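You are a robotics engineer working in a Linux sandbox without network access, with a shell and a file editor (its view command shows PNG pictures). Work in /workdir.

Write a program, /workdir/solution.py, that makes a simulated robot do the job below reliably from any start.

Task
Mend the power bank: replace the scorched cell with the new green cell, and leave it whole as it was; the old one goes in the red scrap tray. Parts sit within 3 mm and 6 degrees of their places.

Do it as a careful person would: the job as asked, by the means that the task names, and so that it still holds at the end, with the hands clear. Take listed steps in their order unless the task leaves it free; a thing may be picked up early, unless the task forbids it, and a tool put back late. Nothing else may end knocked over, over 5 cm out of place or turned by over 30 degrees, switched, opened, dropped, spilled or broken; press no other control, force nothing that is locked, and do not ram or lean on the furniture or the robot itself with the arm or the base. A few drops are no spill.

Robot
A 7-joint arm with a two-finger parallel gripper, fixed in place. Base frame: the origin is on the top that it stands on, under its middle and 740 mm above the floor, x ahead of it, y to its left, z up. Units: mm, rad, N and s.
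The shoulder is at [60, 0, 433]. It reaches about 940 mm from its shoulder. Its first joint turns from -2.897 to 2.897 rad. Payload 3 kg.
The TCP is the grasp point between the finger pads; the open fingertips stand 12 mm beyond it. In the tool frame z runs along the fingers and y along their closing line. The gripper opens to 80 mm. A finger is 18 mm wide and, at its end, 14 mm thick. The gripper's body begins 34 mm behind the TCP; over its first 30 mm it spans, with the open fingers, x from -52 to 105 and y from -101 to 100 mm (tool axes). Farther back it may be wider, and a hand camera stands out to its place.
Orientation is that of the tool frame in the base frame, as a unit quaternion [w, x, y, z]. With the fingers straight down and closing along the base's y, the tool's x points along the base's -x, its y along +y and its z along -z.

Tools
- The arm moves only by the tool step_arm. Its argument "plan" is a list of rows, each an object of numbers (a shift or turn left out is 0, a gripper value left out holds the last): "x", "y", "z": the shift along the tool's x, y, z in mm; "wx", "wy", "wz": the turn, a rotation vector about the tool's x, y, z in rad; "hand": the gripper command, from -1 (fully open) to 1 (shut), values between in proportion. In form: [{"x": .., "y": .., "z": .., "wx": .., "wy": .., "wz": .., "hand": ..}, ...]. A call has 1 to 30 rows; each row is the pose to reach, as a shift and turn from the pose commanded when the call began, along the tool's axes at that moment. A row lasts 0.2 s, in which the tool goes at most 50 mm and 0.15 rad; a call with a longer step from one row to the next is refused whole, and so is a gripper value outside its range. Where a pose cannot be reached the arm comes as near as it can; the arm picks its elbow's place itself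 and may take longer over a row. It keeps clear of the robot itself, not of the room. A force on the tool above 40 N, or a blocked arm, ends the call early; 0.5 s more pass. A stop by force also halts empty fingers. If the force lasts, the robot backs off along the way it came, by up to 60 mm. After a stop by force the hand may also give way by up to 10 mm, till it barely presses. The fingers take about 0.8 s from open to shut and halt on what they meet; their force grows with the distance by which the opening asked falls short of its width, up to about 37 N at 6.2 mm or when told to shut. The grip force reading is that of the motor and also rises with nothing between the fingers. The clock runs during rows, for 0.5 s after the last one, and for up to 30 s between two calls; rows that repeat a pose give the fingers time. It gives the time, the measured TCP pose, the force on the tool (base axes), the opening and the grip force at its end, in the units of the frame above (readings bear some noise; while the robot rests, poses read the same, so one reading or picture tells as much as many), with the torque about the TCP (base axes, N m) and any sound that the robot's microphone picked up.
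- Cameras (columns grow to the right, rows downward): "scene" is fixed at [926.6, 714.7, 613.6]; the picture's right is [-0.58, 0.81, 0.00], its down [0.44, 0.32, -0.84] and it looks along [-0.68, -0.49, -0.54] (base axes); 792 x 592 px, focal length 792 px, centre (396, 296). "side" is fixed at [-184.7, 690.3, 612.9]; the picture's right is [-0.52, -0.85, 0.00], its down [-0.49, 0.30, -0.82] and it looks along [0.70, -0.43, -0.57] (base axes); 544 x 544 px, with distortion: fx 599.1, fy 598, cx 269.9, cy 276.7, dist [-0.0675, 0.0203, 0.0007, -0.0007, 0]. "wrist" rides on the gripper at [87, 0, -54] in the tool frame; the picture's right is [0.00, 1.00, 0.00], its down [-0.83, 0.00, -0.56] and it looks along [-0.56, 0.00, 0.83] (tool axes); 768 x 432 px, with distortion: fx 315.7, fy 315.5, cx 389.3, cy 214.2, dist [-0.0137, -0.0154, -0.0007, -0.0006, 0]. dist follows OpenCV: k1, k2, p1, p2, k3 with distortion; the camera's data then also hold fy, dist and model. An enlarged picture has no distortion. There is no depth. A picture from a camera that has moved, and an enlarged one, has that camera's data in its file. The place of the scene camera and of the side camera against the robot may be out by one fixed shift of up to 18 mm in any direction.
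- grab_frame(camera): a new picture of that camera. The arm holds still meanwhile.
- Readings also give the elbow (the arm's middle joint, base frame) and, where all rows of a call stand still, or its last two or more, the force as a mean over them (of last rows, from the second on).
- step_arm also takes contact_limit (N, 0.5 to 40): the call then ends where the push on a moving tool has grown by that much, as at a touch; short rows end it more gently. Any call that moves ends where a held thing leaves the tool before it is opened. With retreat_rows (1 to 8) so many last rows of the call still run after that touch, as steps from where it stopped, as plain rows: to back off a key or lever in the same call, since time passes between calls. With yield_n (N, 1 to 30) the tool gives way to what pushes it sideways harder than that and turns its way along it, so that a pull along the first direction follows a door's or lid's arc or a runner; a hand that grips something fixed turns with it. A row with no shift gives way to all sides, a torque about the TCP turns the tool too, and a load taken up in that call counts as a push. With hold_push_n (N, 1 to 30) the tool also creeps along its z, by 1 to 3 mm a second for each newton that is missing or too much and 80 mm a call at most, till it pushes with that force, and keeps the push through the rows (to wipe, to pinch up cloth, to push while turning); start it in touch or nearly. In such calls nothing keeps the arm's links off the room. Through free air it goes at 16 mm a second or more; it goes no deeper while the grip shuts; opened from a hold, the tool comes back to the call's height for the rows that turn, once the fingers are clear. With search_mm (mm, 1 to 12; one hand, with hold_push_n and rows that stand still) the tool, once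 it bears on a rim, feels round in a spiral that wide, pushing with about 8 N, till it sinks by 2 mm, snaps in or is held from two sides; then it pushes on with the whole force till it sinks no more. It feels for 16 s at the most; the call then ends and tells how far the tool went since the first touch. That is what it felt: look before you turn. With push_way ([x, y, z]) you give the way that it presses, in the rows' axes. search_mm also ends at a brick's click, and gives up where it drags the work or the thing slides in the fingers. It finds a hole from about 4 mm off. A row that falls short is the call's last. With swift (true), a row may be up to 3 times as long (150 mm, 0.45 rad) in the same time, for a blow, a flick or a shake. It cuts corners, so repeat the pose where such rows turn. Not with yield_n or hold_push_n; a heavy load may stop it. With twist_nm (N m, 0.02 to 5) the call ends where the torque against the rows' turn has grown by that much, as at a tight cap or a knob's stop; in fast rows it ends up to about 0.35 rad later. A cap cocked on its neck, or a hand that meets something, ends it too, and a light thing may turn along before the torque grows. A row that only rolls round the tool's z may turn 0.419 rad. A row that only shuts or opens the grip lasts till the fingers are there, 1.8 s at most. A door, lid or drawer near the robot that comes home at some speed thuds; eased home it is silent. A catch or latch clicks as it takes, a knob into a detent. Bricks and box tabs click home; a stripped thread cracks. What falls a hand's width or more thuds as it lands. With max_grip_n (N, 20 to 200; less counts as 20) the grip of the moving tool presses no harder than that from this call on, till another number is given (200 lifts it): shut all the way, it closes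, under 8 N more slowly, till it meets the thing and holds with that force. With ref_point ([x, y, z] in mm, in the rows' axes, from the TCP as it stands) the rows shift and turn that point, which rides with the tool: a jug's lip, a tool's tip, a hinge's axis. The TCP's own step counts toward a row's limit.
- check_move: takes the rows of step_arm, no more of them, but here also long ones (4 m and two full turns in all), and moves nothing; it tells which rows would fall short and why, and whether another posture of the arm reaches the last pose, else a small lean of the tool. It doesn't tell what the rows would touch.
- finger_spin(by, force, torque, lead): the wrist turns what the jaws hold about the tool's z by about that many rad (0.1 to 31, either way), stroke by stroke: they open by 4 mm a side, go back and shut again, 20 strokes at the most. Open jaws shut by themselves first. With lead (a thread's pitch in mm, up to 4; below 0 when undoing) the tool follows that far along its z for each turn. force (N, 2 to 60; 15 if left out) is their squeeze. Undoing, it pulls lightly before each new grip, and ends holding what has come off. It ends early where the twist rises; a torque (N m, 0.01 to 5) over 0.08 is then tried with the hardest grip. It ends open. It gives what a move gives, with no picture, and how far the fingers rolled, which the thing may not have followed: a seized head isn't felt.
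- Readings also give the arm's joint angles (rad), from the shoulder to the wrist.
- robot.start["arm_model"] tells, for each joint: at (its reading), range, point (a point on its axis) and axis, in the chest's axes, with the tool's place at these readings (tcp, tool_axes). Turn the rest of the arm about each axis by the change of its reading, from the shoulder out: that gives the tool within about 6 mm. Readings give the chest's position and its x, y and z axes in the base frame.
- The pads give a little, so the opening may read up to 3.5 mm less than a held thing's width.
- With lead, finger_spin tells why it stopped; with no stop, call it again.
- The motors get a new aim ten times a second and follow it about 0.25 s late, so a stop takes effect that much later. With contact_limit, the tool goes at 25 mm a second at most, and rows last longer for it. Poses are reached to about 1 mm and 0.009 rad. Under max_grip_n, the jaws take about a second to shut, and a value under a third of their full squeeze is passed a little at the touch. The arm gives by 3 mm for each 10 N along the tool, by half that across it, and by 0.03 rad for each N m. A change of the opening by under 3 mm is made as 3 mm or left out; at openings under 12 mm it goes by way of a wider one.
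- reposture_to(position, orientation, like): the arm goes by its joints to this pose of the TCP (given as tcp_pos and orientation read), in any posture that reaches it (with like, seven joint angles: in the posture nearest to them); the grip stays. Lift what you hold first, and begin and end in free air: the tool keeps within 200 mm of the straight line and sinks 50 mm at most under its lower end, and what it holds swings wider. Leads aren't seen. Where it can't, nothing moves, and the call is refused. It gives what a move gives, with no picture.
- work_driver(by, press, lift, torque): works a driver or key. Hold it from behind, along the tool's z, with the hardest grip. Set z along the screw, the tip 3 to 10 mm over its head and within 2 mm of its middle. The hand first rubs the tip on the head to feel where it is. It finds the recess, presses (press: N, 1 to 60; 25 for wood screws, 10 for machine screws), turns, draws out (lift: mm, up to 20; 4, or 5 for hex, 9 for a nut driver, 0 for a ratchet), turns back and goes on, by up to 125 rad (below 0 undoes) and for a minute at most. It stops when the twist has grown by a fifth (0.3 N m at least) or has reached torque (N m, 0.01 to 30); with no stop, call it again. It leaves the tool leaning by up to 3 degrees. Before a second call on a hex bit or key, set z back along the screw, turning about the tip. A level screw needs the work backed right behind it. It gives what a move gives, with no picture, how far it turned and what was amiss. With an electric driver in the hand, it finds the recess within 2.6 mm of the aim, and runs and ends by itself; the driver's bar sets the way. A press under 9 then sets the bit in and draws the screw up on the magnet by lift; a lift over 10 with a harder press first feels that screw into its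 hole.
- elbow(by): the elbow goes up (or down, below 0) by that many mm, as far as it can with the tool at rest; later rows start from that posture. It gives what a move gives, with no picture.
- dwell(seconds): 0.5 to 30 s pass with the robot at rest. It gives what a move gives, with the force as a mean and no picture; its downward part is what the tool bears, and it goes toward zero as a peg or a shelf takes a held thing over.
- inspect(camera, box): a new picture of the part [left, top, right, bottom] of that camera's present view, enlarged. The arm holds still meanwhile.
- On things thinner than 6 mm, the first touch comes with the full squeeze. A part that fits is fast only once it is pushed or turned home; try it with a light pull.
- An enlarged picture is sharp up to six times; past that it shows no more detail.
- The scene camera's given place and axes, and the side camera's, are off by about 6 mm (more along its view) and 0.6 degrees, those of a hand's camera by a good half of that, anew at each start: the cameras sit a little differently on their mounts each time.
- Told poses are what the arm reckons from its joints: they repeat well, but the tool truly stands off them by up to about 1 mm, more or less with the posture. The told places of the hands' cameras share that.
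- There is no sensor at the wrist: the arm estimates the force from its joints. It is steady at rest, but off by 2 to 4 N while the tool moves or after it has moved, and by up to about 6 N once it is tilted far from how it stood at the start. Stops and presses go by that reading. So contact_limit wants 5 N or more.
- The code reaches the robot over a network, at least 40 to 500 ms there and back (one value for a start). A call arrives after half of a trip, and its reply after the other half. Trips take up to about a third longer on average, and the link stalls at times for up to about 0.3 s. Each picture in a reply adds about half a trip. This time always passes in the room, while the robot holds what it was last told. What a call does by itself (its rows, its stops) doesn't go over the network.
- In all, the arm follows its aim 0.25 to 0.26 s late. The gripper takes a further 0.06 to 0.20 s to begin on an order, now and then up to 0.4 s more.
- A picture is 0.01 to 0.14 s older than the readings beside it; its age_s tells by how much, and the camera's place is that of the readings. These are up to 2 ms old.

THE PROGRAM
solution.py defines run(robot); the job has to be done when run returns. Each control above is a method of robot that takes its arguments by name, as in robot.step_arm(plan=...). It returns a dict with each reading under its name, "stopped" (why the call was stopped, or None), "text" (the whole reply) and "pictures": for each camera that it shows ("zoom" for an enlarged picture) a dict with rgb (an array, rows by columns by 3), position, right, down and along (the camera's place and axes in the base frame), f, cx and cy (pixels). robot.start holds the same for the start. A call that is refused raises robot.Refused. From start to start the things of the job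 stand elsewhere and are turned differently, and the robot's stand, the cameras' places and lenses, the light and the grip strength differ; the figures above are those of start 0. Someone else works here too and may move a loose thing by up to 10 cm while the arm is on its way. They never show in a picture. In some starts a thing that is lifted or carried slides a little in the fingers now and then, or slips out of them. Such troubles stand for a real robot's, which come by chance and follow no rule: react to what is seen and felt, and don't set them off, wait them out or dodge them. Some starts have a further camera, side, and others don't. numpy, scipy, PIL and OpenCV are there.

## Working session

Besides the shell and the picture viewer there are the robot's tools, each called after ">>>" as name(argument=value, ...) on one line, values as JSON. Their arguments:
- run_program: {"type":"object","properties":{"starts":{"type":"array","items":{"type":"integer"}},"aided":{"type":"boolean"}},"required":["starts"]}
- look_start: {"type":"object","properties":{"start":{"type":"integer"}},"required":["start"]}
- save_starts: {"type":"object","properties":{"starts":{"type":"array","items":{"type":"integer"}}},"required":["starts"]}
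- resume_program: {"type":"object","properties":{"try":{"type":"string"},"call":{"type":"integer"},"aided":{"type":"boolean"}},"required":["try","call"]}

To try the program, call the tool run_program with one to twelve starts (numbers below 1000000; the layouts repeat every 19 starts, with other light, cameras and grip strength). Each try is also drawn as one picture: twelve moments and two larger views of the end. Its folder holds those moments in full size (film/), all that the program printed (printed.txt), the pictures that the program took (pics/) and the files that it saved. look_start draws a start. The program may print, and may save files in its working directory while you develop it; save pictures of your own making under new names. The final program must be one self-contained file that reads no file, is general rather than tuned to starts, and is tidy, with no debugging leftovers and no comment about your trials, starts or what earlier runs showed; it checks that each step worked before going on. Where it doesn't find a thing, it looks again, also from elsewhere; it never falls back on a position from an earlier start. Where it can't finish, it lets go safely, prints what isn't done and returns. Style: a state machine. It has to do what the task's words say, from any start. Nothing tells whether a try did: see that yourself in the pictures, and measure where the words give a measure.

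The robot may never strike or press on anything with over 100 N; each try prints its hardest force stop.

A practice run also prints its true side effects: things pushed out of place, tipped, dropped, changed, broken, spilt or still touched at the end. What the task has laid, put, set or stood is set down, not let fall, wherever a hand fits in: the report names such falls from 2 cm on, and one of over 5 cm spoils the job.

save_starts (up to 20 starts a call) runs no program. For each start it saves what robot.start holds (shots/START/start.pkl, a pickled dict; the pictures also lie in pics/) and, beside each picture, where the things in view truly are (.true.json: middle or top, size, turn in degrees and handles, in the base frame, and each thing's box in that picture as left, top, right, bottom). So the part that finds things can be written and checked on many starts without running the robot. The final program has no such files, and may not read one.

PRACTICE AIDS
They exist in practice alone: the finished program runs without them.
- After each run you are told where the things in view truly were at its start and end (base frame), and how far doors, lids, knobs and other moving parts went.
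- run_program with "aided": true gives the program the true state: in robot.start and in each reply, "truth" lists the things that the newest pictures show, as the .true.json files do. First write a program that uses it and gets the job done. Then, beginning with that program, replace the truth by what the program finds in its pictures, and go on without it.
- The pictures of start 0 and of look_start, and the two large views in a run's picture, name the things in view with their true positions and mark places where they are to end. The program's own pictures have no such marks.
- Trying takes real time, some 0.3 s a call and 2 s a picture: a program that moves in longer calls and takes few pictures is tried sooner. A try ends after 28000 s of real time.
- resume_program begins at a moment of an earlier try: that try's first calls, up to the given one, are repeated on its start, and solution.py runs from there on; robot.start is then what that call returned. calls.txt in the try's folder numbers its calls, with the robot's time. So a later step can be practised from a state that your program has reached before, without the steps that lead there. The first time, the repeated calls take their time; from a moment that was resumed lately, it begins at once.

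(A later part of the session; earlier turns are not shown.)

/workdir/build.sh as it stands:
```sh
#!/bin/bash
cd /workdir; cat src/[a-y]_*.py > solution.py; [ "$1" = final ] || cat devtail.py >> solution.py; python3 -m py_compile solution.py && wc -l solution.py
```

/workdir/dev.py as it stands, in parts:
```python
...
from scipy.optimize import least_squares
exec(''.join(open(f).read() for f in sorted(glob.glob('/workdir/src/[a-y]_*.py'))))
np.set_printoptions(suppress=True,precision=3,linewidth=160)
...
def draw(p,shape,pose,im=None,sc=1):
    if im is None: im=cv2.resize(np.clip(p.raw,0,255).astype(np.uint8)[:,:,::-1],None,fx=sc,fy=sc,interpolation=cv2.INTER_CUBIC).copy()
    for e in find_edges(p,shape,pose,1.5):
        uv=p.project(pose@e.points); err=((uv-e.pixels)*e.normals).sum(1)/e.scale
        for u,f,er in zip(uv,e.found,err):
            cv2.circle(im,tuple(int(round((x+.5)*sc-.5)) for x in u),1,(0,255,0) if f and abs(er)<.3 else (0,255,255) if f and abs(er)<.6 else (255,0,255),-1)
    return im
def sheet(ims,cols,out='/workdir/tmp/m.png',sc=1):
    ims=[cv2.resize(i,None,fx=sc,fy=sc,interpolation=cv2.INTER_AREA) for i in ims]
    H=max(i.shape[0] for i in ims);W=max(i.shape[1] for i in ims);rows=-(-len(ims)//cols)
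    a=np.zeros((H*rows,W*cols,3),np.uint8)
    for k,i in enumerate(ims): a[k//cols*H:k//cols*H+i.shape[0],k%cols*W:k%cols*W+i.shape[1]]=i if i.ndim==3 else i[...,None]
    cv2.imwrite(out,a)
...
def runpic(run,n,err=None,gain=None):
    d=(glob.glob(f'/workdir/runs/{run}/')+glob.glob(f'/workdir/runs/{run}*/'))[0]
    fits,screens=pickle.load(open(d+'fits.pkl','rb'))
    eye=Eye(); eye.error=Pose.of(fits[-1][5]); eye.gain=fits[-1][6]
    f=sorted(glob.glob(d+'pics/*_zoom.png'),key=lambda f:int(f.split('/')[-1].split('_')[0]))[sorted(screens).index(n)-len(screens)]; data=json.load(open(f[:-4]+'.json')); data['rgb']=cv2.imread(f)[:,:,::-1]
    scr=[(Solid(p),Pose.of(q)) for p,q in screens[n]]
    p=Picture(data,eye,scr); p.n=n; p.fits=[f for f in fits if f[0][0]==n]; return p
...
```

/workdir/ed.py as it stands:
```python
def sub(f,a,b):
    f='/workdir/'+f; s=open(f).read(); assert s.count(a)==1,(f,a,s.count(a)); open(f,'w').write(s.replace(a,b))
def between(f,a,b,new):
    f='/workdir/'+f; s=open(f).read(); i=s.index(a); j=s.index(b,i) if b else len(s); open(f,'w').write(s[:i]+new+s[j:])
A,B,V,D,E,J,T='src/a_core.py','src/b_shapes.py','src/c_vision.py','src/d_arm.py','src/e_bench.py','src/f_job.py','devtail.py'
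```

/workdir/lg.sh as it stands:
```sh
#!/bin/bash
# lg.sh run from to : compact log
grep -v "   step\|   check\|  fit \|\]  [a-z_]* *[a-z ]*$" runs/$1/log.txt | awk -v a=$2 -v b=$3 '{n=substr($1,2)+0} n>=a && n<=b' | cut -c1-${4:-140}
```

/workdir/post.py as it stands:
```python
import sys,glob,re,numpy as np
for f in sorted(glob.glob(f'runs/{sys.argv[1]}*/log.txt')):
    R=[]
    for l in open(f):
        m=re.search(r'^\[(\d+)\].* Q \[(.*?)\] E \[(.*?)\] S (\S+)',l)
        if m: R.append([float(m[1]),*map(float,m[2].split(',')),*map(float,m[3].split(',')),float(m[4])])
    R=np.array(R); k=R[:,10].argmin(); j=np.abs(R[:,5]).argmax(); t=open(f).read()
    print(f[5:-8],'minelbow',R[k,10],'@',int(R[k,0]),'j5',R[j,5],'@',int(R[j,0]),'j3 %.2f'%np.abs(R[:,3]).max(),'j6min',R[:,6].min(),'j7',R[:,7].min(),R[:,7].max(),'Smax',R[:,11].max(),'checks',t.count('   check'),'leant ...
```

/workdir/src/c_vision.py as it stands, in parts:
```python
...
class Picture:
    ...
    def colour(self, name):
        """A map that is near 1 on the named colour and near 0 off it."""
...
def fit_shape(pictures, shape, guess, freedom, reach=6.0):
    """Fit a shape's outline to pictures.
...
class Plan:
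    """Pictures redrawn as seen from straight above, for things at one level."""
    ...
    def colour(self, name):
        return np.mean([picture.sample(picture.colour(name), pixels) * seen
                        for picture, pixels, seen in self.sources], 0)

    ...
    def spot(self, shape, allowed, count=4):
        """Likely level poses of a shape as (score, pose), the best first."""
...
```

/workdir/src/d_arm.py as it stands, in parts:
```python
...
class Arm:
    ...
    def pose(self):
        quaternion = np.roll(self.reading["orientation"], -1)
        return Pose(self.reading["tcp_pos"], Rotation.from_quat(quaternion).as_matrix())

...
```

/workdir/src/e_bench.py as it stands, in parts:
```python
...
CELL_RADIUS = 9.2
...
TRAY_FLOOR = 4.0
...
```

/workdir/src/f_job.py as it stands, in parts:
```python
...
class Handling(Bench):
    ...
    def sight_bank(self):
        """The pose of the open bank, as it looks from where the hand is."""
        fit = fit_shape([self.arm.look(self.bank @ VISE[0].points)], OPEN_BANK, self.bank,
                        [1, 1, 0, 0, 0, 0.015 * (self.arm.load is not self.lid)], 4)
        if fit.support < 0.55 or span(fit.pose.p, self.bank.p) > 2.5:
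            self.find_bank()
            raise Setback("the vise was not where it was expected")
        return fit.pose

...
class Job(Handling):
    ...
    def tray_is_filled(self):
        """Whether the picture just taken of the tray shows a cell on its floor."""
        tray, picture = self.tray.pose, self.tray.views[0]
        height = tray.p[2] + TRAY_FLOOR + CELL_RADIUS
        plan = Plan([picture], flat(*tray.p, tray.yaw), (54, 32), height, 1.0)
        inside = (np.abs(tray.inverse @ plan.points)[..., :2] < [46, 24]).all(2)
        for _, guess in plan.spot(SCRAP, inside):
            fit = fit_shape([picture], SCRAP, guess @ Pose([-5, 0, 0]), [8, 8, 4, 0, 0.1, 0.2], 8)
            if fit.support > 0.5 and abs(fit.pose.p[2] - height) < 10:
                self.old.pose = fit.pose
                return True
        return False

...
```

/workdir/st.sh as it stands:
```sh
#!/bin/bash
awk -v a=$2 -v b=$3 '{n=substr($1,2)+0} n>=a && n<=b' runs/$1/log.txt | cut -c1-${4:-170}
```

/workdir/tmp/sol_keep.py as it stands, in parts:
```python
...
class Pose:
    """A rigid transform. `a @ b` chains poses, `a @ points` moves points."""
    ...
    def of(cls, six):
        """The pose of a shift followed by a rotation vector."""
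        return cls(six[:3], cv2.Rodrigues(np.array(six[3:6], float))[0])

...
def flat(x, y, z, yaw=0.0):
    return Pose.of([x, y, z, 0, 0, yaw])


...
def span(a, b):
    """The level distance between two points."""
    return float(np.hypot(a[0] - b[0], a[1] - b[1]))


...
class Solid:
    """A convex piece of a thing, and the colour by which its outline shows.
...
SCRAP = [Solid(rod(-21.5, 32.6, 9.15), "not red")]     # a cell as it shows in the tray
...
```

```bash
cd /workdir; ./st.sh 034_start1002 105 175 130 | grep -v "   step\|   check" | awk '!/fit brown/ || $NF>0.44' | head -70; python3 post.py 034
```

```text
[105]   fit brown [105] [15.09, 15.66, 66.15, -0.43, 0.0, -0.23] sup 0.65
[105]   fit brown [105] [14.87, 15.59, 66.01, -0.43, 0.11, -0.32] sup 0.65
[105]   fit brown [105] [16.4, 16.03, 67.01, -0.43, -0.6, 0.29] sup 0.67
[105]   fit brown [105] [12.24, 14.68, 64.25, -0.55, 1.53, -1.44] sup 0.62
[105]   hold [ 5.38 -0.99 10.46] [   0.      0.22 -179.72]
[105]   offset [ 0.   -0.67  1.14] side 15.55
[105]  carry
[107]  measure_hold
[108]   fit brown [108] [-185.15, 85.35, 53.33, -0.41, 0.32, 0.11] sup 0.74
[108]   hold [ 5.3  -0.79 11.04] [   0.      0.24 -179.77]
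[108]   carry -> True [-185.21, 85.73, 19.2, 0.0, 0.0, 0.02]
[108]  confirm scrap tray
[109]   fit red [109] [-184.59, 84.68, 6.0, 0.0, 0.0, 0.08] sup 0.99
[109]  set_down
[115] SCRAP_OLD_CELL
[115]  find scrap tray
[115]  study scrap tray
[118]   fit red [118] [-185.26, 85.54, 6.71, 0.66, 0.22, 0.02] sup 1.00
[118]   found scrap tray [-185.26, 85.54, 6.0, 0.0, 0.0, 0.02]
[118]  tray_is_filled
[118]   fit not red [118] [-184.63, 84.33, 17.8, -0.05, -1.23, 4.66] sup 0.49
[118]   fit not red [118] [-158.13, 83.31, 18.5, 0.01, 0.25, 173.78] sup 0.29
[118]   fit not red [118] [-144.65, 80.63, 17.99, -0.0, 0.54, 169.31] sup 0.14
[118]   fit not red [118] [-208.92, 85.54, 18.84, 0.17, -1.9, -10.36] sup 0.25
[118]   tray_is_filled -> False
[118]  find scorched cell
[118]  study scorched cell
[121]   fit brown [121] [-184.53, 83.33, 18.15, -0.0, 0.1, 0.15] sup 0.85
[125]   fit brown [122, 125] [-185.04, 83.48, 15.75, 0.0, 1.06, 0.46] sup 0.52
[125]   fit brown [122, 125] [-184.86, 83.51, 16.2, 0.01, 3.25, 0.2] sup 0.56
[125]   found scorched cell [-184.86, 83.51, 16.2, 0.01, 3.25, 0.2]
[125]  take scorched cell
[125]  approach scorched cell
[127]   grip [-9.    0.    7.    3.14  0.    0.  ] [17.  25.   0.6]
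[127]  confirm scorched cell
[128] SETBACK the scorched cell is not where it was expected
[128]  back_off
[129]  unwind
[129] SCRAP_OLD_CELL
[129]  find scrap tray
[129]  study scrap tray
[132]   fit red [132] [-185.29, 85.6, 6.75, 0.6, 0.23, 0.01] sup 1.00
[132]   found scrap tray [-185.29, 85.6, 6.0, 0.0, 0.0, 0.01]
[132]  tray_is_filled
[132]   fit not red [132] [-184.9, 82.83, 17.97, 0.15, 2.49, 7.06] sup 0.41
[132]   fit not red [132] [-157.48, 83.81, 17.17, 0.08, 1.92, 175.06] sup 0.31
[132]   fit not red [132] [-144.48, 81.52, 19.41, 0.0, -0.32, 169.95] sup 0.13
[132]   fit not red [132] [-209.63, 80.57, 19.47, -0.0, 0.36, -0.18] sup 0.23
[132]   tray_is_filled -> False
[132]  find scorched cell
[132]  study scorched cell
[135]   fit brown [135] [-185.13, 83.24, 16.95, 0.0, 0.72, 0.15] sup 0.72
[139]   fit brown [136, 139] [-184.18, 84.8, 20.14, -0.11, -3.82, 3.6] sup 0.47
[139]   fit brown [136, 139] [-185.66, 83.42, 14.46, -0.05, 6.43, -0.05] sup 0.52
[139]   found scorched cell [-185.66, 83.42, 14.46, -0.05, 6.43, -0.05]
[139]  take scorched cell
[139]  approach scorched cell
[141]   grip [-4.    1.01  8.38  3.02  0.    0.  ] [17.   25.    0.59]
[141]  confirm scorched cell
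[142] SETBACK the scorched cell is not where it was expected
[142]  back_off
[143]  unwind
[143] SCRAP_OLD_CELL
[143]  find scrap tray
[143]  study scrap tray
[146]   fit red [146] [-185.32, 85.85, 6.39, 0.69, 0.18, 0.03] sup 1.00
[146]   found scrap tray [-185.32, 85.85, 6.0, 0.0, 0.0, 0.03]
[146]  tray_is_filled
[146]   fit not red [146] [-184.69, 84.91, 17.42, -0.05, -1.47, 3.9] sup 0.49
[146]   fit not red [146] [-158.39, 83.61, 19.58, 0.04, 1.54, 173.35] sup 0.31
034_start1000 minelbow 515.1 @ 319 j5 -1.824 @ 235 j3 0.65 j6min -0.237 j7 -2.278 1.19 Smax 0.0 checks 96 leant 0
034_start1001 minelbow 519.0 @ 52 j5 -2.384 @ 136 j3 0.66 j6min -0.351 j7 -2.344 1.03 Smax 0.05 checks 0 leant 0
034_start1002 minelbow 534.1 @ 187 j5 -1.82 @ 25 j3 0.53 j6min -0.435 j7 -2.269 0.749 Smax 0.15 checks 0 leant 0
034_start1003 minelbow 523.1 @ 186 j5 -2.051 @ 127 j3 0.55 j6min -0.098 j7 -2.272 1.234 Smax 0.0 checks 0 leant 0
034_start1004 minelbow 546.1 @ 181 j5 -1.782 @ 25 j3 0.72 j6min -0.429 j7 -2.569 0.579 Smax 1.25 checks 0 leant 0
034_start1005 minelbow 537.0 @ 194 j5 -1.714 @ 25 j3 0.58 j6min -0.138 j7 -2.391 0.792 Smax 0.0 checks 8 leant 0
034_start1006 minelbow 526.8 @ 52 j5 -1.655 @ 25 j3 0.52 j6min -0.101 j7 -2.283 1.093 Smax 0.0 checks 0 leant 0
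034_start1008 minelbow 535.9 @ 185 j5 -1.696 @ 25 j3 0.50 j6min -0.335 j7 -2.311 0.942 Smax 0.29 checks 0 leant 0
034_start1009 minelbow 521.0 @ 185 j5 -1.691 @ 25 j3 0.75 j6min -0.363 j7 -2.494 0.653 Smax 0.0 checks 0 leant 0
034_start1010 minelbow 526.9 @ 52 j5 -1.712 @ 25 j3 0.67 j6min -0.272 j7 -2.436 0.742 Smax 0.11 checks 0 leant 0
034_start1011 minelbow 527.0 @ 217 j5 -1.641 @ 25 j3 0.62 j6min -0.403 j7 -2.459 0.885 Smax 0.0 checks 0 leant 0
```

```bash
cd /workdir && ./st.sh 034_start1002 146 165 130 | grep "tray_is\|not red" | head; python3 - <<'EOF'
exec(open('/workdir/dev.py').read())
p=runpic('034_start1002',118)
f=[f for f in p.fits if f[1][0][1]=='not red'][0]
im=draw(p,[Solid(*a) for a in f[1]],Pose.of(f[2]))
sheet([im,(p.colour('red')*255).astype(np.uint8),(p.colour('brown')*255).astype(np.uint8)],3,sc=.6)
EOF
```

```text
[146]  tray_is_filled
[146]   fit not red [146] [-184.69, 84.91, 17.42, -0.05, -1.47, 3.9] sup 0.49
[146]   fit not red [146] [-158.39, 83.61, 19.58, 0.04, 1.54, 173.35] sup 0.31
[146]   fit not red [146] [-144.36, 81.85, 17.91, 0.0, 0.35, 170.68] sup 0.14
[146]   fit not red [146] [-208.64, 86.78, 19.53, 0.0, 0.12, 0.14] sup 0.34
[146]   tray_is_filled -> False
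```

View /workdir/tmp/m.png

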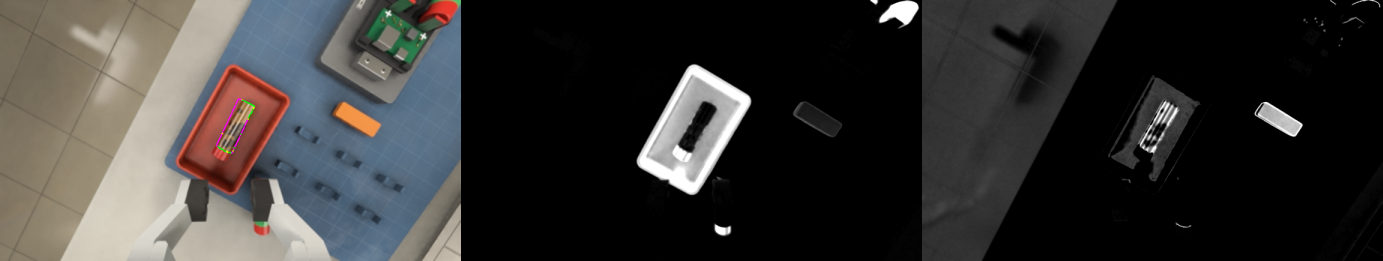

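```bash
cd /workdir && cat > tmp/tray.py <<'EOF'
exec(open('/workdir/dev.py').read())
import re
res=[]
for d in sorted(glob.glob('/workdir/runs/02[5-9]*')+glob.glob('/workdir/runs/03*')):
    run=d.split('/')[-1]
    try: log=open(d+'/log.txt').read()
    except: continue
    seen={}
    for n,r in re.findall(r'\[(\d+)\]   tray_is_filled -> (\w+)',log):
        if seen.get(r,0)>=3: continue
        seen[r]=seen.get(r,0)+1
        try: p=runpic(run,int(n))
        except Exception as e: continue
        f=[f for f in p.fits if f[1][0][1]=='red']
        if not f: continue
        tray=Pose.of(max(f,key=lambda f:f[4])[2]); tray=flat(*tray.p[:2],6,tray.yaw)
        height = tray.p[2] + TRAY_FLOOR + CELL_RADIUS
        plan = Plan([p], flat(*tray.p, tray.yaw), (54, 32), height, 1.0)
        inside = (np.abs(tray.inverse @ plan.points)[..., :2] < [46, 24]).all(2)
        s=plan.spot(SCRAP, inside)
        res.append((r,round(s[0][0],2) if s else 0,run,n))
print('False',[x[1:] for x in res if x[0]=='False' and x[1]>0],sum(x[0]=='False' for x in res))
t=sorted(x[1:] for x in res if x[0]=='True'); print('True',t[:6],t[len(t)//2],len(t))
EOF
python3 tmp/tray.py
```

```text
False [(0.65, '033_start14', '265'), (0.53, '034_start1002', '118'), (0.53, '034_start1002', '132'), (0.53, '034_start1002', '146')] 15
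True [(0.52, '034_start1002', '178'), (0.52, '034_start1002', '269'), (0.63, '025_start14', '117'), (0.64, '025_start14', '208'), (0.64, '033_start14', '145'), (0.64, '033_start14', '268')] (0.72, '034_start1000', '116') 72
```

```bash
cd /workdir && cat > tmp/tray2.py <<'EOF'
exec(open('/workdir/dev.py').read().replace("exec(''.join(open(f).read() for","exec(''.join(open(f).read().replace('best[peak] < 0.25','best[peak] < -1') for"))
import re
res=[]
for d in sorted(glob.glob('/workdir/runs/02[5-9]*')+glob.glob('/workdir/runs/03*')):
    run=d.split('/')[-1]
    try: log=open(d+'/log.txt').read()
    except: continue
    for n in re.findall(r'\[(\d+)\]   found scrap tray',log)[:1]:
        try: p=runpic(run,int(n))
        except Exception as e: continue
        f=[f for f in p.fits if f[1][0][1]=='red']
        if not f: continue
        tray=Pose.of(max(f,key=lambda f:f[4])[2]); tray=flat(*tray.p[:2],6,tray.yaw)
        height = tray.p[2] + TRAY_FLOOR + CELL_RADIUS
        plan = Plan([p], flat(*tray.p, tray.yaw), (54, 32), height, 1.0)
        inside = (np.abs(tray.inverse @ plan.points)[..., :2] < [46, 24]).all(2)
        s=plan.spot(SCRAP, inside)
        res.append((round(s[0][0],2) if s else 0,run,n))
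print(sorted(res)[::-1][:8],len(res))
EOF
python3 tmp/tray2.py
```

```text
[(0.17, '034_start1002', '88'), (0.14, '027_start17', '87'), (0.13, '034_start1001', '87'), (0.1, '034_start1003', '87'), (0.1, '027_start3', '89'), (0.09, '034_start1005', '87'), (0.09, '033_start14', '88'), (0.09, '027_start15', '87')] 37
```

```bash
cd /workdir && python3 - <<'EOF'
exec(open('ed.py').read())
sub(J,'''        for _, guess in plan.spot(SCRAP, inside):
            fit = fit_shape([picture], SCRAP, guess @ Pose([-5, 0, 0]), [8, 8, 4, 0, 0.1, 0.2], 8)
            if fit.support > 0.5 and abs(fit.pose.p[2] - height) < 10:
''','''        for contrast, guess in plan.spot(SCRAP, inside):
            fit = fit_shape([picture], SCRAP, guess @ Pose([-5, 0, 0]), [8, 8, 4, 0, 0.1, 0.2], 8)
            if contrast > 0.33 and abs(fit.pose.p[2] - height) < 10:
''')
EOF
./build.sh; cat > margins.py <<'EOF'
import sys,glob,re,collections,numpy as np
D=collections.defaultdict(list)
for pre in sys.argv[1:]:
  for f in sorted(glob.glob(f'runs/{pre}*/log.txt')):
    ctx=None; state=None; best={}
    for l in open(f):
        m=re.match(r'\[(\d+)\] ([A-Z_]+)$',l.strip())
        if m: state=ctx=m[2]; k0=m[1]
        m=re.match(r'\[(\d+)\]  (measure_hold|confirm|sight_bank|study|cells_match|tray_is_filled|find_bank)',l)
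        if m: ctx=m[2]; k0=m[1]
        m=re.match(r'\[(\d+)\]   fit (.*?) \[.* sup (\S+)',l)
        if m:
            key=(ctx,m[2],state,k0); best[key]=max(best.get(key,0),float(m[3]))
    for (c,col,st,k),v in best.items(): D[c,col,st if c in('sight_bank',) else ''].append((v,f[5:-8],k))
for k,v in sorted(D.items()):
    v.sort(); print(k,len(v),'med',v[len(v)//2][0],'low',[(a,b[:3]+b[9:],c) for a,b,c in v[:4]])
EOF
python3 margins.py 027 029 034
```

```text
1726 solution.py
('CALIBRATE', 'not blue', '') 25 med 0.9 low [(0.76, '0341001', '5'), (0.77, '02717', '5'), (0.78, '02718', '5'), (0.78, '0273', '5')]
('CALIBRATE', 'white', '') 25 med 0.93 low [(0.74, '0341002', '5'), (0.84, '02717', '5'), (0.89, '0273', '5'), (0.9, '0341001', '5')]
('SURVEY', 'white', '') 25 med 0.92 low [(0.67, '0341003', '0'), (0.78, '0341002', '0'), (0.89, '02712', '0'), (0.89, '0341010', '0')]
('TAKE_STOCK', 'green', '') 25 med 0.84 low [(0.67, '02712', '26'), (0.71, '0341000', '26'), (0.76, '0341010', '26'), (0.78, '02717', '26')]
('TAKE_STOCK', 'red', '') 25 med 0.88 low [(0.71, '0341009', '26'), (0.73, '02935', '26'), (0.74, '02712', '26'), (0.74, '0273', '26')]
('cells_match', 'green', '') 24 med 0.87 low [(0.82, '02916', '180'), (0.85, '0276', '166'), (0.85, '0277', '144'), (0.85, '0341011', '170')]
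('confirm', 'brown', '') 3 med 0.27 low [(0.19, '0341002', '141'), (0.27, '0341002', '127'), (0.4, '0341002', '155')]
('confirm', 'green', '') 49 med 0.97 low [(0, '0341001', '121'), (0.63, '0341011', '122'), (0.83, '02715', '122'), (0.83, '0341003', '122')]
('confirm', 'orange', '') 98 med 0.99 low [(0.85, '02718', '173'), (0.85, '0341011', '198'), (0.93, '02916', '62'), (0.94, '02716', '62')]
('confirm', 'red', '') 26 med 0.99 low [(0.97, '0276', '106'), (0.98, '02715', '106'), (0.98, '02716', '108'), (0.98, '02718', '107')]
('confirm', 'white', '') 100 med 0.97 low [(0, '0341000', '304'), (0.73, '0341006', '55'), (0.75, '0273', '206'), (0.79, '0273', '55')]
('measure_hold', 'brown', '') 52 med 0.72 low [(0.47, '0271', '105'), (0.5, '02916', '105'), (0.5, '0341010', '105'), (0.52, '02716', '107')]
('measure_hold', 'green', '') 94 med 0.84 low [(0.64, '0274', '134'), (0.71, '0341002', '195'), (0.72, '0341002', '192'), (0.73, '0276', '153')]
('measure_hold', 'orange', '') 123 med 0.99 low [(0.9, '02916', '69'), (0.91, '02716', '69'), (0.91, '0341005', '69'), (0.91, '0341008', '69')]
('measure_hold', 'white', '') 142 med 0.92 low [(0.57, '0341001', '48'), (0.63, '0341001', '226'), (0.64, '0273', '48'), (0.68, '02935', '48')]
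('sight_bank', 'not blue', 'FIT_LID') 24 med 0.9 low [(0.73, '0271', '194'), (0.74, '0341003', '195'), (0.78, '02712', '319'), (0.8, '0278', '202')]
('sight_bank', 'not blue', 'FIT_STRAP') 24 med 1.0 low [(0.92, '0341002', '226'), (0.98, '02916', '201'), (0.99, '02712', '290'), (0.99, '0341001', '201')]
('sight_bank', 'not blue', 'INSERT_NEW_CELL') 24 med 1.0 low [(0.86, '02715', '136'), (0.86, '0341003', '136'), (0.93, '0341002', '196'), (0.97, '0341010', '160')]
('sight_bank', 'not blue', 'READ_BAY') 25 med 1.0 low [(0.98, '0341004', '61'), (1.0, '0271', '58'), (1.0, '02712', '58'), (1.0, '02715', '58')]
('sight_bank', 'not blue', 'REMOVE_LID') 25 med 0.91 low [(0.72, '0271', '45'), (0.8, '0279', '45'), (0.81, '0341004', '48'), (0.81, '0341010', '45')]
('sight_bank', 'not blue', 'REMOVE_STRAP') 25 med 1.0 low [(0.68, '02715', '73'), (0.76, '0341002', '74'), (0.98, '0341001', '73'), (0.99, '02718', '74')]
('sight_bank', 'not blue', 'SCRAP_OLD_CELL') 25 med 1.0 low [(0.71, '0341002', '90'), (0.93, '0276', '89'), (0.94, '02718', '90'), (0.96, '0341006', '93')]
('study', 'brown', '') 3 med 0.75 low [(0.72, '0341002', '132'), (0.75, '0341002', '146'), (0.85, '0341002', '118')]
('study', 'green', '') 73 med 0.96 low [(0.83, '0341006', '138'), (0.9, '0341001', '123'), (0.91, '0341011', '167'), (0.92, '02715', '142')]
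('study', 'orange', '') 48 med 1.0 low [(0.94, '02715', '148'), (1.0, '0271', '147'), (1.0, '0271', '173'), (1.0, '02712', '272')]
('study', 'red', '') 77 med 1.0 low [(0.98, '0341006', '84'), (0.99, '02712', '113'), (0.99, '0279', '121'), (0.99, '0279', '86')]
('study', 'white', '') 99 med 0.93 low [(0.85, '0341008', '29'), (0.87, '0341006', '29'), (0.88, '02717', '29'), (0.88, '0341000', '29')]
('tray_is_filled', 'not red', '') 52 med 0.7 low [(0.41, '0341002', '132'), (0.49, '0341002', '118'), (0.49, '0341002', '146'), (0.54, '0277', '229')]
```

```bash
cd /workdir && python3 - <<'EOF'
exec(open('/workdir/dev.py').read())
ims=[]
for run,n in [('027_start15',74),('034_start1002',91),('027_start1',46),('027_start1',195),('034_start1001',26),('034_start1003',4)]:
    try: p=runpic(run,n)
    except Exception as e: print(run,n,e); continue
    if not p.fits: print('nofit',run,n); ims.append(np.clip(p.raw,0,255).astype(np.uint8)[:,:,::-1].copy()); continue
    f=p.fits[-1]; ims.append(draw(p,[Solid(*a) for a in f[1]],Pose.of(f[2])))
sheet(ims,3,sc=.66)
EOF
```

```text
nofit 034_start1001 26
nofit 034_start1003 4
```

View /workdir/tmp/m.png

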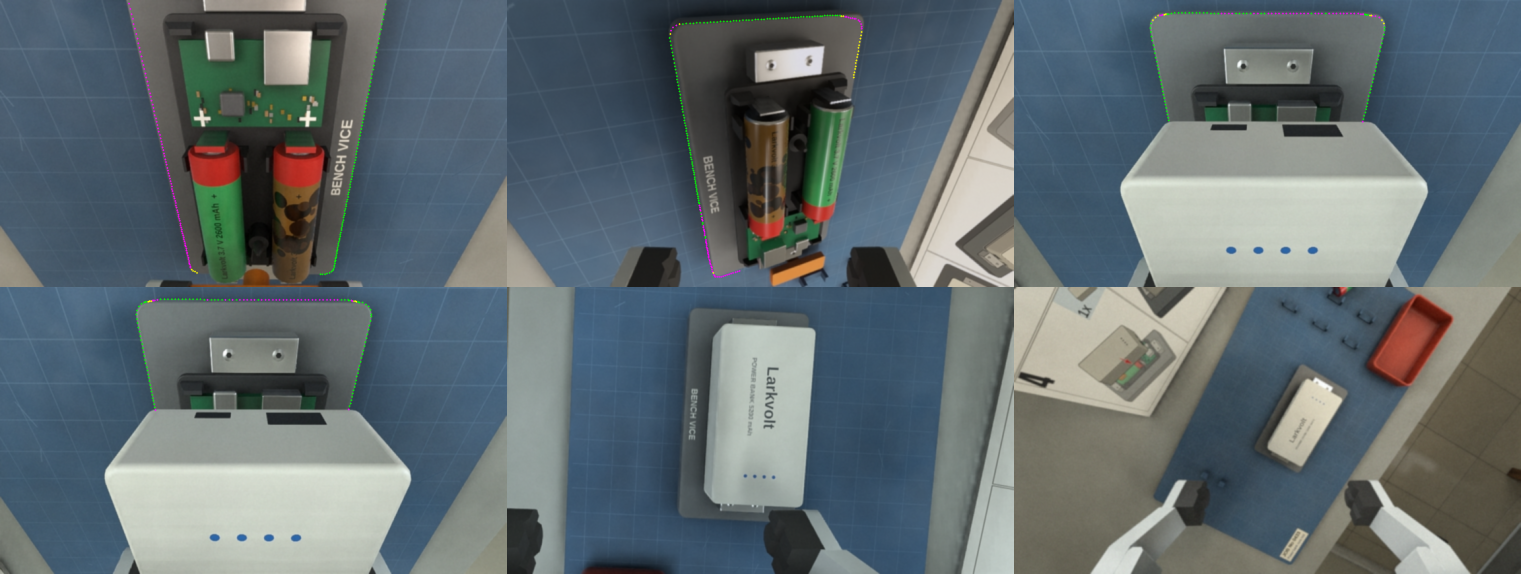

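```bash
cd /workdir && python3 - <<'EOF'
exec(open('ed.py').read())
sub(J,'if fit.support < 0.55 or span(fit.pose.p, self.bank.p) > 2.5:','if fit.support < 0.45 or span(fit.pose.p, self.bank.p) > 2.5:')
EOF
./build.sh
```

```text
1726 solution.py
```

>>> run_program(starts=[1012,1013,1014,1015,1016,1017,1018,1019,1021,1026,1040,1059])

```text
start 1012: the simulator could not run this start; take another

start 1013: the program ran to its end; ended at 251 s after 236 calls; force stops 0; side effects: none; picture: runs/035_start1013/film.png
truly, at the start (base frame, mm): green cell middle [278.0, 209.0, 15.0], turned 162.0 degrees; power bank lid middle [475.0, 280.0, 49.0], turned -180.0 degrees; red scrap tray top [290.0, 365.0, 10.0], turned -180.0 degrees; scrap tray middle [290.0, 365.0, 19.0], turned -180.0 degrees; clamped power bank middle [475.0, 280.0, 29.0], turned -180.0 degrees; blue job board middle [475.0, 265.0, 9.0], turned -180.0 degrees
truly, at the end (base frame, mm): green cell middle [491.0, 295.0, 45.0], turned -180.0 degrees; power bank lid middle [475.0, 280.0, 49.0], turned -180.0 degrees; scorched cell middle [290.0, 366.0, 19.0], turned -180.0 degrees; red scrap tray top [290.0, 365.0, 10.0], turned -180.0 degrees; clamped power bank middle [475.0, 280.0, 29.0], turned -180.0 degrees; blue job board middle [475.0, 265.0, 9.0], turned 180.0 degrees; scrap tray middle [290.0, 365.0, 19.0], turned -180.0 degrees; power bank leaflet middle [515.0, -20.0, 133.0], turned -180.0 degrees
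While putting in the new cell: the new cell has to be gripped anew.
The power bank is mended and the scorched cell is in the scrap tray.

start 1014: the program ran to its end; ended at 237 s after 215 calls; force stops 0; side effects: none; picture: runs/035_start1014/film.png
truly, at the start (base frame, mm): green cell middle [253.0, -23.0, 15.0], turned 83.0 degrees; power bank lid middle [463.0, -138.0, 49.0], turned 135.0 degrees; red scrap tray top [392.0, 53.0, 10.0], turned 135.0 degrees; scrap tray middle [392.0, 53.0, 19.0], turned 135.0 degrees; clamped power bank middle [463.0, -138.0, 29.0], turned 135.0 degrees; blue job board middle [453.0, -148.0, 9.0], turned 135.0 degrees
truly, at the end (base frame, mm): green cell middle [486.0, -137.0, 45.0], turned 135.0 degrees; power bank lid middle [463.0, -138.0, 49.0], turned 135.0 degrees; scorched cell middle [390.0, 50.0, 19.0], turned 135.0 degrees; red scrap tray top [392.0, 53.0, 10.0], turned 135.0 degrees; clamped power bank middle [463.0, -138.0, 29.0], turned 135.0 degrees; blue job board middle [453.0, -148.0, 9.0], turned 135.0 degrees; scrap tray middle [392.0, 53.0, 19.0], turned 135.0 degrees; power bank leaflet middle [199.0, -325.0, 133.0], turned 139.0 degrees
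The power bank is mended and the scorched cell is in the scrap tray.

start 1015: the program ran to its end; ended at 287 s after 262 calls; force stops 0; side effects: none; picture: runs/035_start1015/film.png
truly, at the start (base frame, mm): green cell middle [248.0, 211.0, 15.0], turned 42.0 degrees; power bank lid middle [475.0, 280.0, 49.0], turned -180.0 degrees; red scrap tray top [290.0, 365.0, 10.0], turned -180.0 degrees; clamped power bank middle [475.0, 280.0, 29.0], turned -180.0 degrees; blue job board middle [475.0, 265.0, 9.0], turned -180.0 degrees; scrap tray middle [290.0, 365.0, 19.0], turned -180.0 degrees; power bank leaflet middle [456.0, -24.0, 133.0], turned -175.0 degrees
truly, at the end (base frame, mm): green cell middle [492.0, 295.0, 45.0], turned 180.0 degrees; power bank lid middle [475.0, 280.0, 49.0], turned 180.0 degrees; scorched cell middle [291.0, 365.0, 19.0], turned -180.0 degrees; red scrap tray top [290.0, 365.0, 10.0], turned 180.0 degrees; clamped power bank middle [475.0, 280.0, 29.0], turned 180.0 degrees; blue job board middle [475.0, 265.0, 9.0], turned -180.0 degrees; scrap tray middle [290.0, 365.0, 19.0], turned 180.0 degrees; power bank leaflet middle [456.0, -24.0, 133.0], turned -175.0 degrees
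While putting the scorched cell in the scrap tray: the scorched cell has left the fingers.
While putting the lid back: the lid is not where it was expected.
While putting the lid back: the lid is not where it was expected.
The power bank is mended and the scorched cell is in the scrap tray.

start 1016: the program ran to its end; ended at 349 s after 259 calls; force stops 0; side effects: none; picture: runs/035_start1016/film.png
truly, at the start (base frame, mm): green cell middle [373.0, 320.0, 15.0], turned -88.0 degrees; power bank lid middle [475.0, 280.0, 49.0], turned -180.0 degrees; red scrap tray top [240.0, 288.0, 10.0], turned -87.0 degrees; scrap tray middle [240.0, 288.0, 19.0], turned -87.0 degrees; clamped power bank middle [475.0, 280.0, 29.0], turned -180.0 degrees; blue job board middle [475.0, 265.0, 9.0], turned -180.0 degrees
truly, at the end (base frame, mm): green cell middle [490.0, 295.0, 45.0], turned -180.0 degrees; power bank lid middle [475.0, 280.0, 49.0], turned -180.0 degrees; scorched cell middle [240.0, 288.0, 19.0], turned -87.0 degrees; red scrap tray top [240.0, 288.0, 10.0], turned -87.0 degrees; clamped power bank middle [475.0, 280.0, 29.0], turned -180.0 degrees; blue job board middle [475.0, 265.0, 9.0], turned -180.0 degrees; scrap tray middle [240.0, 288.0, 19.0], turned -87.0 degrees; power bank leaflet middle [446.0, -37.0, 133.0], turned -172.0 degrees
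While putting in the new cell: the new cell has left the fingers.
While putting in the new cell: the new cell has to be gripped anew.
The power bank is mended and the scorched cell is in the scrap tray.

start 1017: the program ran to its end; ended at 273 s after 225 calls; force stops 0; side effects: none; picture: runs/035_start1017/film.png
truly, at the start (base frame, mm): green cell middle [247.0, 254.0, 15.0], turned 16.0 degrees; power bank lid middle [475.0, 280.0, 49.0], turned -180.0 degrees; red scrap tray top [290.0, 365.0, 10.0], turned -180.0 degrees; clamped power bank middle [475.0, 280.0, 29.0], turned -180.0 degrees; blue job board middle [475.0, 265.0, 9.0], turned -180.0 degrees; scrap tray middle [290.0, 365.0, 19.0], turned -180.0 degrees; power bank leaflet middle [539.0, -22.0, 133.0], turned -175.0 degrees
truly, at the end (base frame, mm): green cell middle [491.0, 295.0, 45.0], turned -180.0 degrees; power bank lid middle [475.0, 280.0, 49.0], turned -180.0 degrees; scorched cell middle [290.0, 362.0, 19.0], turned -180.0 degrees; red scrap tray top [290.0, 365.0, 10.0], turned -180.0 degrees; clamped power bank middle [475.0, 280.0, 29.0], turned -180.0 degrees; blue job board middle [475.0, 265.0, 9.0], turned -180.0 degrees; scrap tray middle [290.0, 365.0, 19.0], turned -180.0 degrees; power bank leaflet middle [539.0, -22.0, 133.0], turned -175.0 degrees
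While putting the lid back: the lid is not where it was expected.
The power bank is mended and the scorched cell is in the scrap tray.

start 1018: the program ran to its end; ended at 228 s after 214 calls; force stops 0; side effects: none; picture: runs/035_start1018/film.png
truly, at the start (base frame, mm): green cell middle [242.0, 267.0, 15.0], turned -51.0 degrees; power bank lid middle [475.0, 280.0, 49.0], turned -180.0 degrees; red scrap tray top [290.0, 365.0, 10.0], turned -180.0 degrees; clamped power bank middle [475.0, 280.0, 29.0], turned -180.0 degrees; blue job board middle [475.0, 265.0, 9.0], turned -180.0 degrees; scrap tray middle [290.0, 365.0, 19.0], turned -180.0 degrees; power bank leaflet middle [441.0, -34.0, 133.0], turned 178.0 degrees
truly, at the end (base frame, mm): green cell middle [491.0, 295.0, 45.0], turned 180.0 degrees; power bank lid middle [475.0, 280.0, 49.0], turned -180.0 degrees; scorched cell middle [289.0, 363.0, 19.0], turned -180.0 degrees; red scrap tray top [290.0, 365.0, 10.0], turned -180.0 degrees; clamped power bank middle [475.0, 280.0, 29.0], turned 180.0 degrees; blue job board middle [475.0, 265.0, 9.0], turned 180.0 degrees; scrap tray middle [290.0, 365.0, 19.0], turned -180.0 degrees; power bank leaflet middle [441.0, -34.0, 133.0], turned 178.0 degrees
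The power bank is mended and the scorched cell is in the scrap tray.

start 1019: the program ran to its end; ended at 323 s after 419 calls; force stops 0; side effects: none; picture: runs/035_start1019/film.png
truly, at the start (base frame, mm): green cell middle [187.0, 266.0, 15.0], turned -28.0 degrees; power bank lid middle [425.0, 280.0, 49.0], turned -180.0 degrees; red scrap tray top [240.0, 365.0, 10.0], turned -180.0 degrees; power bank leaflet middle [505.0, -23.0, 133.0], turned 175.0 degrees; clamped power bank middle [425.0, 280.0, 29.0], turned -180.0 degrees; blue job board middle [425.0, 265.0, 9.0], turned -180.0 degrees; scrap tray middle [240.0, 365.0, 19.0], turned -180.0 degrees
truly, at the end (base frame, mm): green cell middle [441.0, 295.0, 45.0], turned -180.0 degrees; power bank lid middle [425.0, 280.0, 49.0], turned 180.0 degrees; scorched cell middle [238.0, 365.0, 19.0], turned -180.0 degrees; red scrap tray top [240.0, 365.0, 10.0], turned -180.0 degrees; clamped power bank middle [425.0, 280.0, 29.0], turned -180.0 degrees; blue job board middle [425.0, 265.0, 9.0], turned -180.0 degrees; scrap tray middle [240.0, 365.0, 19.0], turned -180.0 degrees; power bank leaflet middle [505.0, -23.0, 133.0], turned 175.0 degrees
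While putting in the new cell: row 1 steps farther than a row can; nothing moved.
While putting in the new cell: the new cell has to be gripped anew.
The power bank is mended and the scorched cell is in the scrap tray.

start 1021: the program ran to its end; ended at 346 s after 297 calls; force stops 0; side effects: none; picture: runs/035_start1021/film.png
truly, at the start (base frame, mm): green cell middle [244.0, 615.0, 15.0], turned 120.0 degrees; power bank lid middle [230.0, 375.0, 49.0], turned 90.0 degrees; red scrap tray top [315.0, 560.0, 10.0], turned 90.0 degrees; power bank leaflet middle [-64.0, 483.0, 133.0], turned 93.0 degrees; blue job board middle [215.0, 375.0, 9.0], turned 90.0 degrees; clamped power bank middle [230.0, 375.0, 29.0], turned 90.0 degrees
truly, at the end (base frame, mm): green cell middle [245.0, 359.0, 45.0], turned 90.0 degrees; power bank lid middle [230.0, 375.0, 49.0], turned 90.0 degrees; scorched cell middle [314.0, 560.0, 19.0], turned 90.0 degrees; red scrap tray top [315.0, 560.0, 10.0], turned 90.0 degrees; clamped power bank middle [230.0, 375.0, 29.0], turned 90.0 degrees; blue job board middle [215.0, 375.0, 9.0], turned 90.0 degrees; scrap tray middle [315.0, 560.0, 19.0], turned 90.0 degrees; power bank leaflet middle [-64.0, 483.0, 133.0], turned 93.0 degrees
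solution.py:1287: UserWarning: Gimbal lock detected. Setting third angle to zero since it is not possible to uniquely determine all angles.
  if self.carry(pose, CARRY_HEIGHT, regrasp):
While putting the strap back: the strap has to be gripped anew.
While putting the strap back: the strap has to be gripped anew.
The power bank is mended and the scorched cell is in the scrap tray.

start 1026: the program ran to its end; ended at 220 s after 221 calls; force stops 0; side effects: none; picture: runs/035_start1026/film.png
truly, at the start (base frame, mm): green cell middle [235.0, 282.0, 15.0], turned 173.0 degrees; power bank lid middle [475.0, 280.0, 49.0], turned -180.0 degrees; red scrap tray top [290.0, 365.0, 10.0], turned -180.0 degrees; power bank leaflet middle [397.0, -27.0, 133.0], turned 171.0 degrees; clamped power bank middle [475.0, 280.0, 29.0], turned -180.0 degrees; blue job board middle [475.0, 265.0, 9.0], turned -180.0 degrees
truly, at the end (base frame, mm): green cell middle [491.0, 295.0, 45.0], turned 180.0 degrees; power bank lid middle [475.0, 280.0, 49.0], turned 180.0 degrees; scorched cell middle [289.0, 368.0, 19.0], turned 180.0 degrees; red scrap tray top [290.0, 365.0, 10.0], turned 180.0 degrees; clamped power bank middle [475.0, 280.0, 29.0], turned 180.0 degrees; blue job board middle [475.0, 265.0, 9.0], turned 180.0 degrees; scrap tray middle [290.0, 365.0, 19.0], turned 180.0 degrees; power bank leaflet middle [397.0, -27.0, 133.0], turned 171.0 degrees
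The power bank is mended and the scorched cell is in the scrap tray.

start 1040: the program ran to its end; ended at 240 s after 227 calls; force stops 0; side effects: none; picture: runs/035_start1040/film.png
truly, at the start (base frame, mm): green cell middle [244.0, 615.0, 15.0], turned 120.0 degrees; power bank lid middle [230.0, 375.0, 49.0], turned 90.0 degrees; red scrap tray top [315.0, 560.0, 10.0], turned 90.0 degrees; clamped power bank middle [230.0, 375.0, 29.0], turned 90.0 degrees; scrap tray middle [315.0, 560.0, 19.0], turned 90.0 degrees; blue job board middle [215.0, 375.0, 9.0], turned 90.0 degrees; power bank leaflet middle [-64.0, 483.0, 133.0], turned 93.0 degrees
truly, at the end (base frame, mm): green cell middle [245.0, 359.0, 45.0], turned 90.0 degrees; power bank lid middle [230.0, 375.0, 49.0], turned 90.0 degrees; scorched cell middle [313.0, 559.0, 19.0], turned 90.0 degrees; red scrap tray top [315.0, 560.0, 10.0], turned 90.0 degrees; clamped power bank middle [230.0, 375.0, 29.0], turned 90.0 degrees; blue job board middle [215.0, 375.0, 9.0], turned 90.0 degrees; scrap tray middle [315.0, 560.0, 19.0], turned 90.0 degrees; power bank leaflet middle [-64.0, 483.0, 133.0], turned 93.0 degrees
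The power bank is mended and the scorched cell is in the scrap tray.

start 1059: the program ran to its end; ended at 273 s after 232 calls; force stops 0; side effects: none; picture: runs/035_start1059/film.png
truly, at the start (base frame, mm): green cell middle [244.0, 615.0, 15.0], turned 120.0 degrees; power bank lid middle [230.0, 375.0, 49.0], turned 90.0 degrees; red scrap tray top [315.0, 560.0, 10.0], turned 90.0 degrees; power bank leaflet middle [-64.0, 483.0, 133.0], turned 93.0 degrees; clamped power bank middle [230.0, 375.0, 29.0], turned 90.0 degrees; blue job board middle [215.0, 375.0, 9.0], turned 90.0 degrees; scrap tray middle [315.0, 560.0, 19.0], turned 90.0 degrees
truly, at the end (base frame, mm): green cell middle [245.0, 359.0, 45.0], turned 90.0 degrees; power bank lid middle [230.0, 375.0, 49.0], turned 90.0 degrees; scorched cell middle [312.0, 560.0, 19.0], turned 90.0 degrees; red scrap tray top [315.0, 560.0, 10.0], turned 90.0 degrees; clamped power bank middle [230.0, 375.0, 29.0], turned 90.0 degrees; blue job board middle [215.0, 375.0, 9.0], turned 90.0 degrees; scrap tray middle [315.0, 560.0, 19.0], turned 90.0 degrees; power bank leaflet middle [-64.0, 483.0, 133.0], turned 93.0 degrees
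While putting the scorched cell in the scrap tray: the scorched cell has left the fingers.
The power bank is mended and the scorched cell is in the scrap tray.
```

```bash
cd /workdir; grep -n "INSERT_NEW" runs/035_start1019/log.txt | head -3; grep -v "   check" runs/035_start1019/log.txt | awk '{n=substr($1,2)+0} n>=113 && n<=290' | cut -c1-150 | head -50; grep -c "   check" runs/035_start1019/log.txt
```

```text
178:[116] INSERT_NEW_CELL
286:[219] INSERT_NEW_CELL
407:[323] INSERT_NEW_CELL
[113]    step 3  t 131.7 [236.2, 363.9, 73.9] F [-0.6, 0.1, -0.8] T [-0.11, -0.04, -0.06] w 25.8  Q [1.03, 0.531, 0.031, 2.597, -0.243, 0.017, 1.293] 
[113] SCRAP_OLD_CELL
[113]  find scrap tray
[113]  study scrap tray
[115]    step 5  t 133.6 [273.2, 364.9, 104.8] F [0.4, 0.9, 0.1] T [0.01, -0.07, 0.0] w 25.8  Q [0.211, 0.628, 0.635, 2.393, -0.003, 0.579, 0.81] E [2
[116]   fit red [116] [-185.2, 85.16, 5.27, -0.27, -0.49, -0.01] sup 1.00
[116]   found scrap tray [-185.2, 85.16, 6.0, 0.0, 0.0, -0.01]
[116]  tray_is_filled
[116]   fit not red [116] [-187.87, 84.83, 17.26, 0.0, 1.27, -0.0] sup 0.66
[116]   tray_is_filled -> True
[116] INSERT_NEW_CELL
[116]  find new cell
[116]  study new cell
[118]    step 4  t 135.7 [221.1, 265.0, 86.1] F [0.2, -0.2, 1.2] T [0.14, -0.09, 0.01] w 25.8  Q [0.079, 0.56, 0.641, 2.705, -0.023, 0.367, 0.724] E [
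[119]   fit green [119] [-238.12, -13.58, 13.73, -0.03, -0.47, 152.26] sup 0.96
[119]   found new cell [-238.12, -13.58, 15.22, 0.0, 0.0, 152.26]
[119]  take new cell
[119]  approach new cell
[217]    step 21  t 159.6 [222.1, 253.5, 70.9] F [1.1, 0.0, 0.2] T [0.09, 0.0, 0.08] w 25.8 ["out of reach, approached as far as the arm can: row 20 (
[218]  back_off
[219]    step 2  t 160.9 [222.6, 251.7, 83.6] F [0.2, -0.2, -0.6] T [0.09, -0.09, -0.07] w 25.8  Q [1.396, 0.642, -0.634, 2.784, -1.117, -0.518, 0.024
[219]  unwind
[219] INSERT_NEW_CELL
[219]  find new cell
[219]  study new cell
[221]    step 6  t 163.1 [177.5, 298.7, 89.2] F [-0.7, 0.8, 0.0] T [-0.13, -0.12, 0.02] w 25.8  Q [1.0, 0.45, 0.229, 2.583, -0.719, 0.654, -0.002] E [
[222]   fit green [222] [-237.81, -13.87, 13.8, 0.0, -0.09, 152.12] sup 0.99
[222]   found new cell [-237.81, -13.87, 15.22, 0.0, 0.0, 152.12]
[222]  take new cell
[222]  approach new cell
174
```

```bash
cd /workdir && ./lg.sh 035_start1021 60 260 130 | grep -v "hold " | head -60; echo; ./lg.sh 035_start1015 200 262 130
```

```text
[61] REMOVE_STRAP
[63]   grip [0.   0.   3.6  3.14 0.   0.  ] [47. 60.  0.]
[75]   home [31.74 -0.44 60.85  0.   -0.01  0.  ]
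[78]   carry -> True [-108.0, -24.0, 21.7, 0.0, 0.0, 0.0]
[85] SCRAP_OLD_CELL
[88]   found scrap tray [-185.14, 85.18, 6.0, 0.0, 0.0, -0.05]
[90]   grip [-4.    3.48  8.62  2.76  0.    0.  ] [17.  22.5  1.5]
[104]   offset [0.   1.44 1.35] side 15.55
[107]   carry -> True [-185.14, 85.18, 19.2, 0.0, 0.0, -0.05]
[114] SCRAP_OLD_CELL
[117]   found scrap tray [-184.91, 85.43, 6.0, 0.0, 0.0, -0.04]
[117]   tray_is_filled -> True
[117] INSERT_NEW_CELL
[120]   found new cell [-239.67, 14.13, 15.22, 0.0, 0.0, 29.89]
[122]   grip [-4.    0.    7.    3.14  0.    0.  ] [17. 32.  0.]
[135]   carry -> True [16.0, 15.55, 44.4, -22.0, 0.0, 0.0]
[141] INSERT_NEW_CELL
[144]   found new cell [16.32, 14.75, 44.4, 0.0, 0.0, 0.18]
[147]   cells_match -> True
[147] FIT_STRAP
[154]   found strap [-134.0, -77.03, 13.8, 131.17, -89.96, 46.46]
[157]   grip [ 7.    0.   -7.85 -1.21 -1.21  1.21] [14.5 25.   9. ]
[171]   carry -> True [-108.0, -60.0, 13.85, 0.0, -90.0, 0.0]
[177] SETBACK the strap has to be gripped anew
[178] FIT_STRAP
[185]   found strap [-108.27, -60.67, 13.94, -11.84, -89.05, 11.98]
[187]   grip [ 9.08  0.    1.47 -2.92 -0.    1.17] [47.   56.    4.22]
[201]   carry -> True [-12.0, 72.0, 22.42, 0.0, -11.46, 90.0]
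[207] SETBACK the strap has to be gripped anew
[208] FIT_STRAP
[215]   found strap [-12.41, 76.37, 21.88, -1.79, 3.71, 90.01]
[217]   grip [0.   0.   3.6  3.14 0.   0.  ] [47. 60.  0.]
[230]   carry -> True [31.74, -0.44, 60.85, 0.09, -0.41, 0.08]
[241]   found strap [31.11, -0.36, 60.85, 0.0, 0.0, -0.33]
[241] FIT_LID
[244]   found lid [167.69, 24.39, 33.1, 0.0, 0.0, -0.0]
[246]   grip [  0.     0.   -10.     3.14   0.     0.  ] [58.6 74.   0. ]
[259]   carry -> True [-0.09, -0.33, 62.96, 0.02, 0.14, -0.0]

[204]   found strap [31.41, -0.03, 60.82, 0.0, 0.0, -0.39]
[204] FIT_LID
[207]   found lid [167.86, 24.12, 33.1, 0.0, 0.0, -0.04]
[209]   grip [  0.     0.   -10.     0.     3.14   0.  ] [58.6 74.   0. ]
[210] SETBACK the lid is not where it was expected
[211] FIT_LID
[218]   found lid [167.59, 94.82, 48.18, -30.73, 0.01, 0.6]
[220]   grip [-38.     0.     1.     0.     3.14   0.  ] [58.6  74.    2.13]
[221] SETBACK the lid is not where it was expected
[222] FIT_LID
[229]   found lid [168.42, 92.25, 33.93, -3.76, -0.24, 0.3]
[231]   grip [  0.     0.   -10.     0.     3.14   0.  ] [58.6 74.   0. ]
[241]   hold [-0.18 -0.59 -9.7 ] [ 0.   -0.09 -0.08]
[244]   hold [-0.2  -0.36 -9.48] [-0.   -0.16  0.02]
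[244]   carry -> True [0.05, 0.32, 63.08, -0.07, 0.05, -0.05]
[255]   found lid [0.1, 0.04, 63.08, 0.0, 0.0, -0.12]
[255] FINAL_CHECK
[258]   found scrap tray [-184.65, 84.86, 6.0, 0.0, 0.0, -0.01]
[258]   tray_is_filled -> True
[261]   found lid [0.65, -0.28, 63.08, 0.0, 0.0, -0.11]
```

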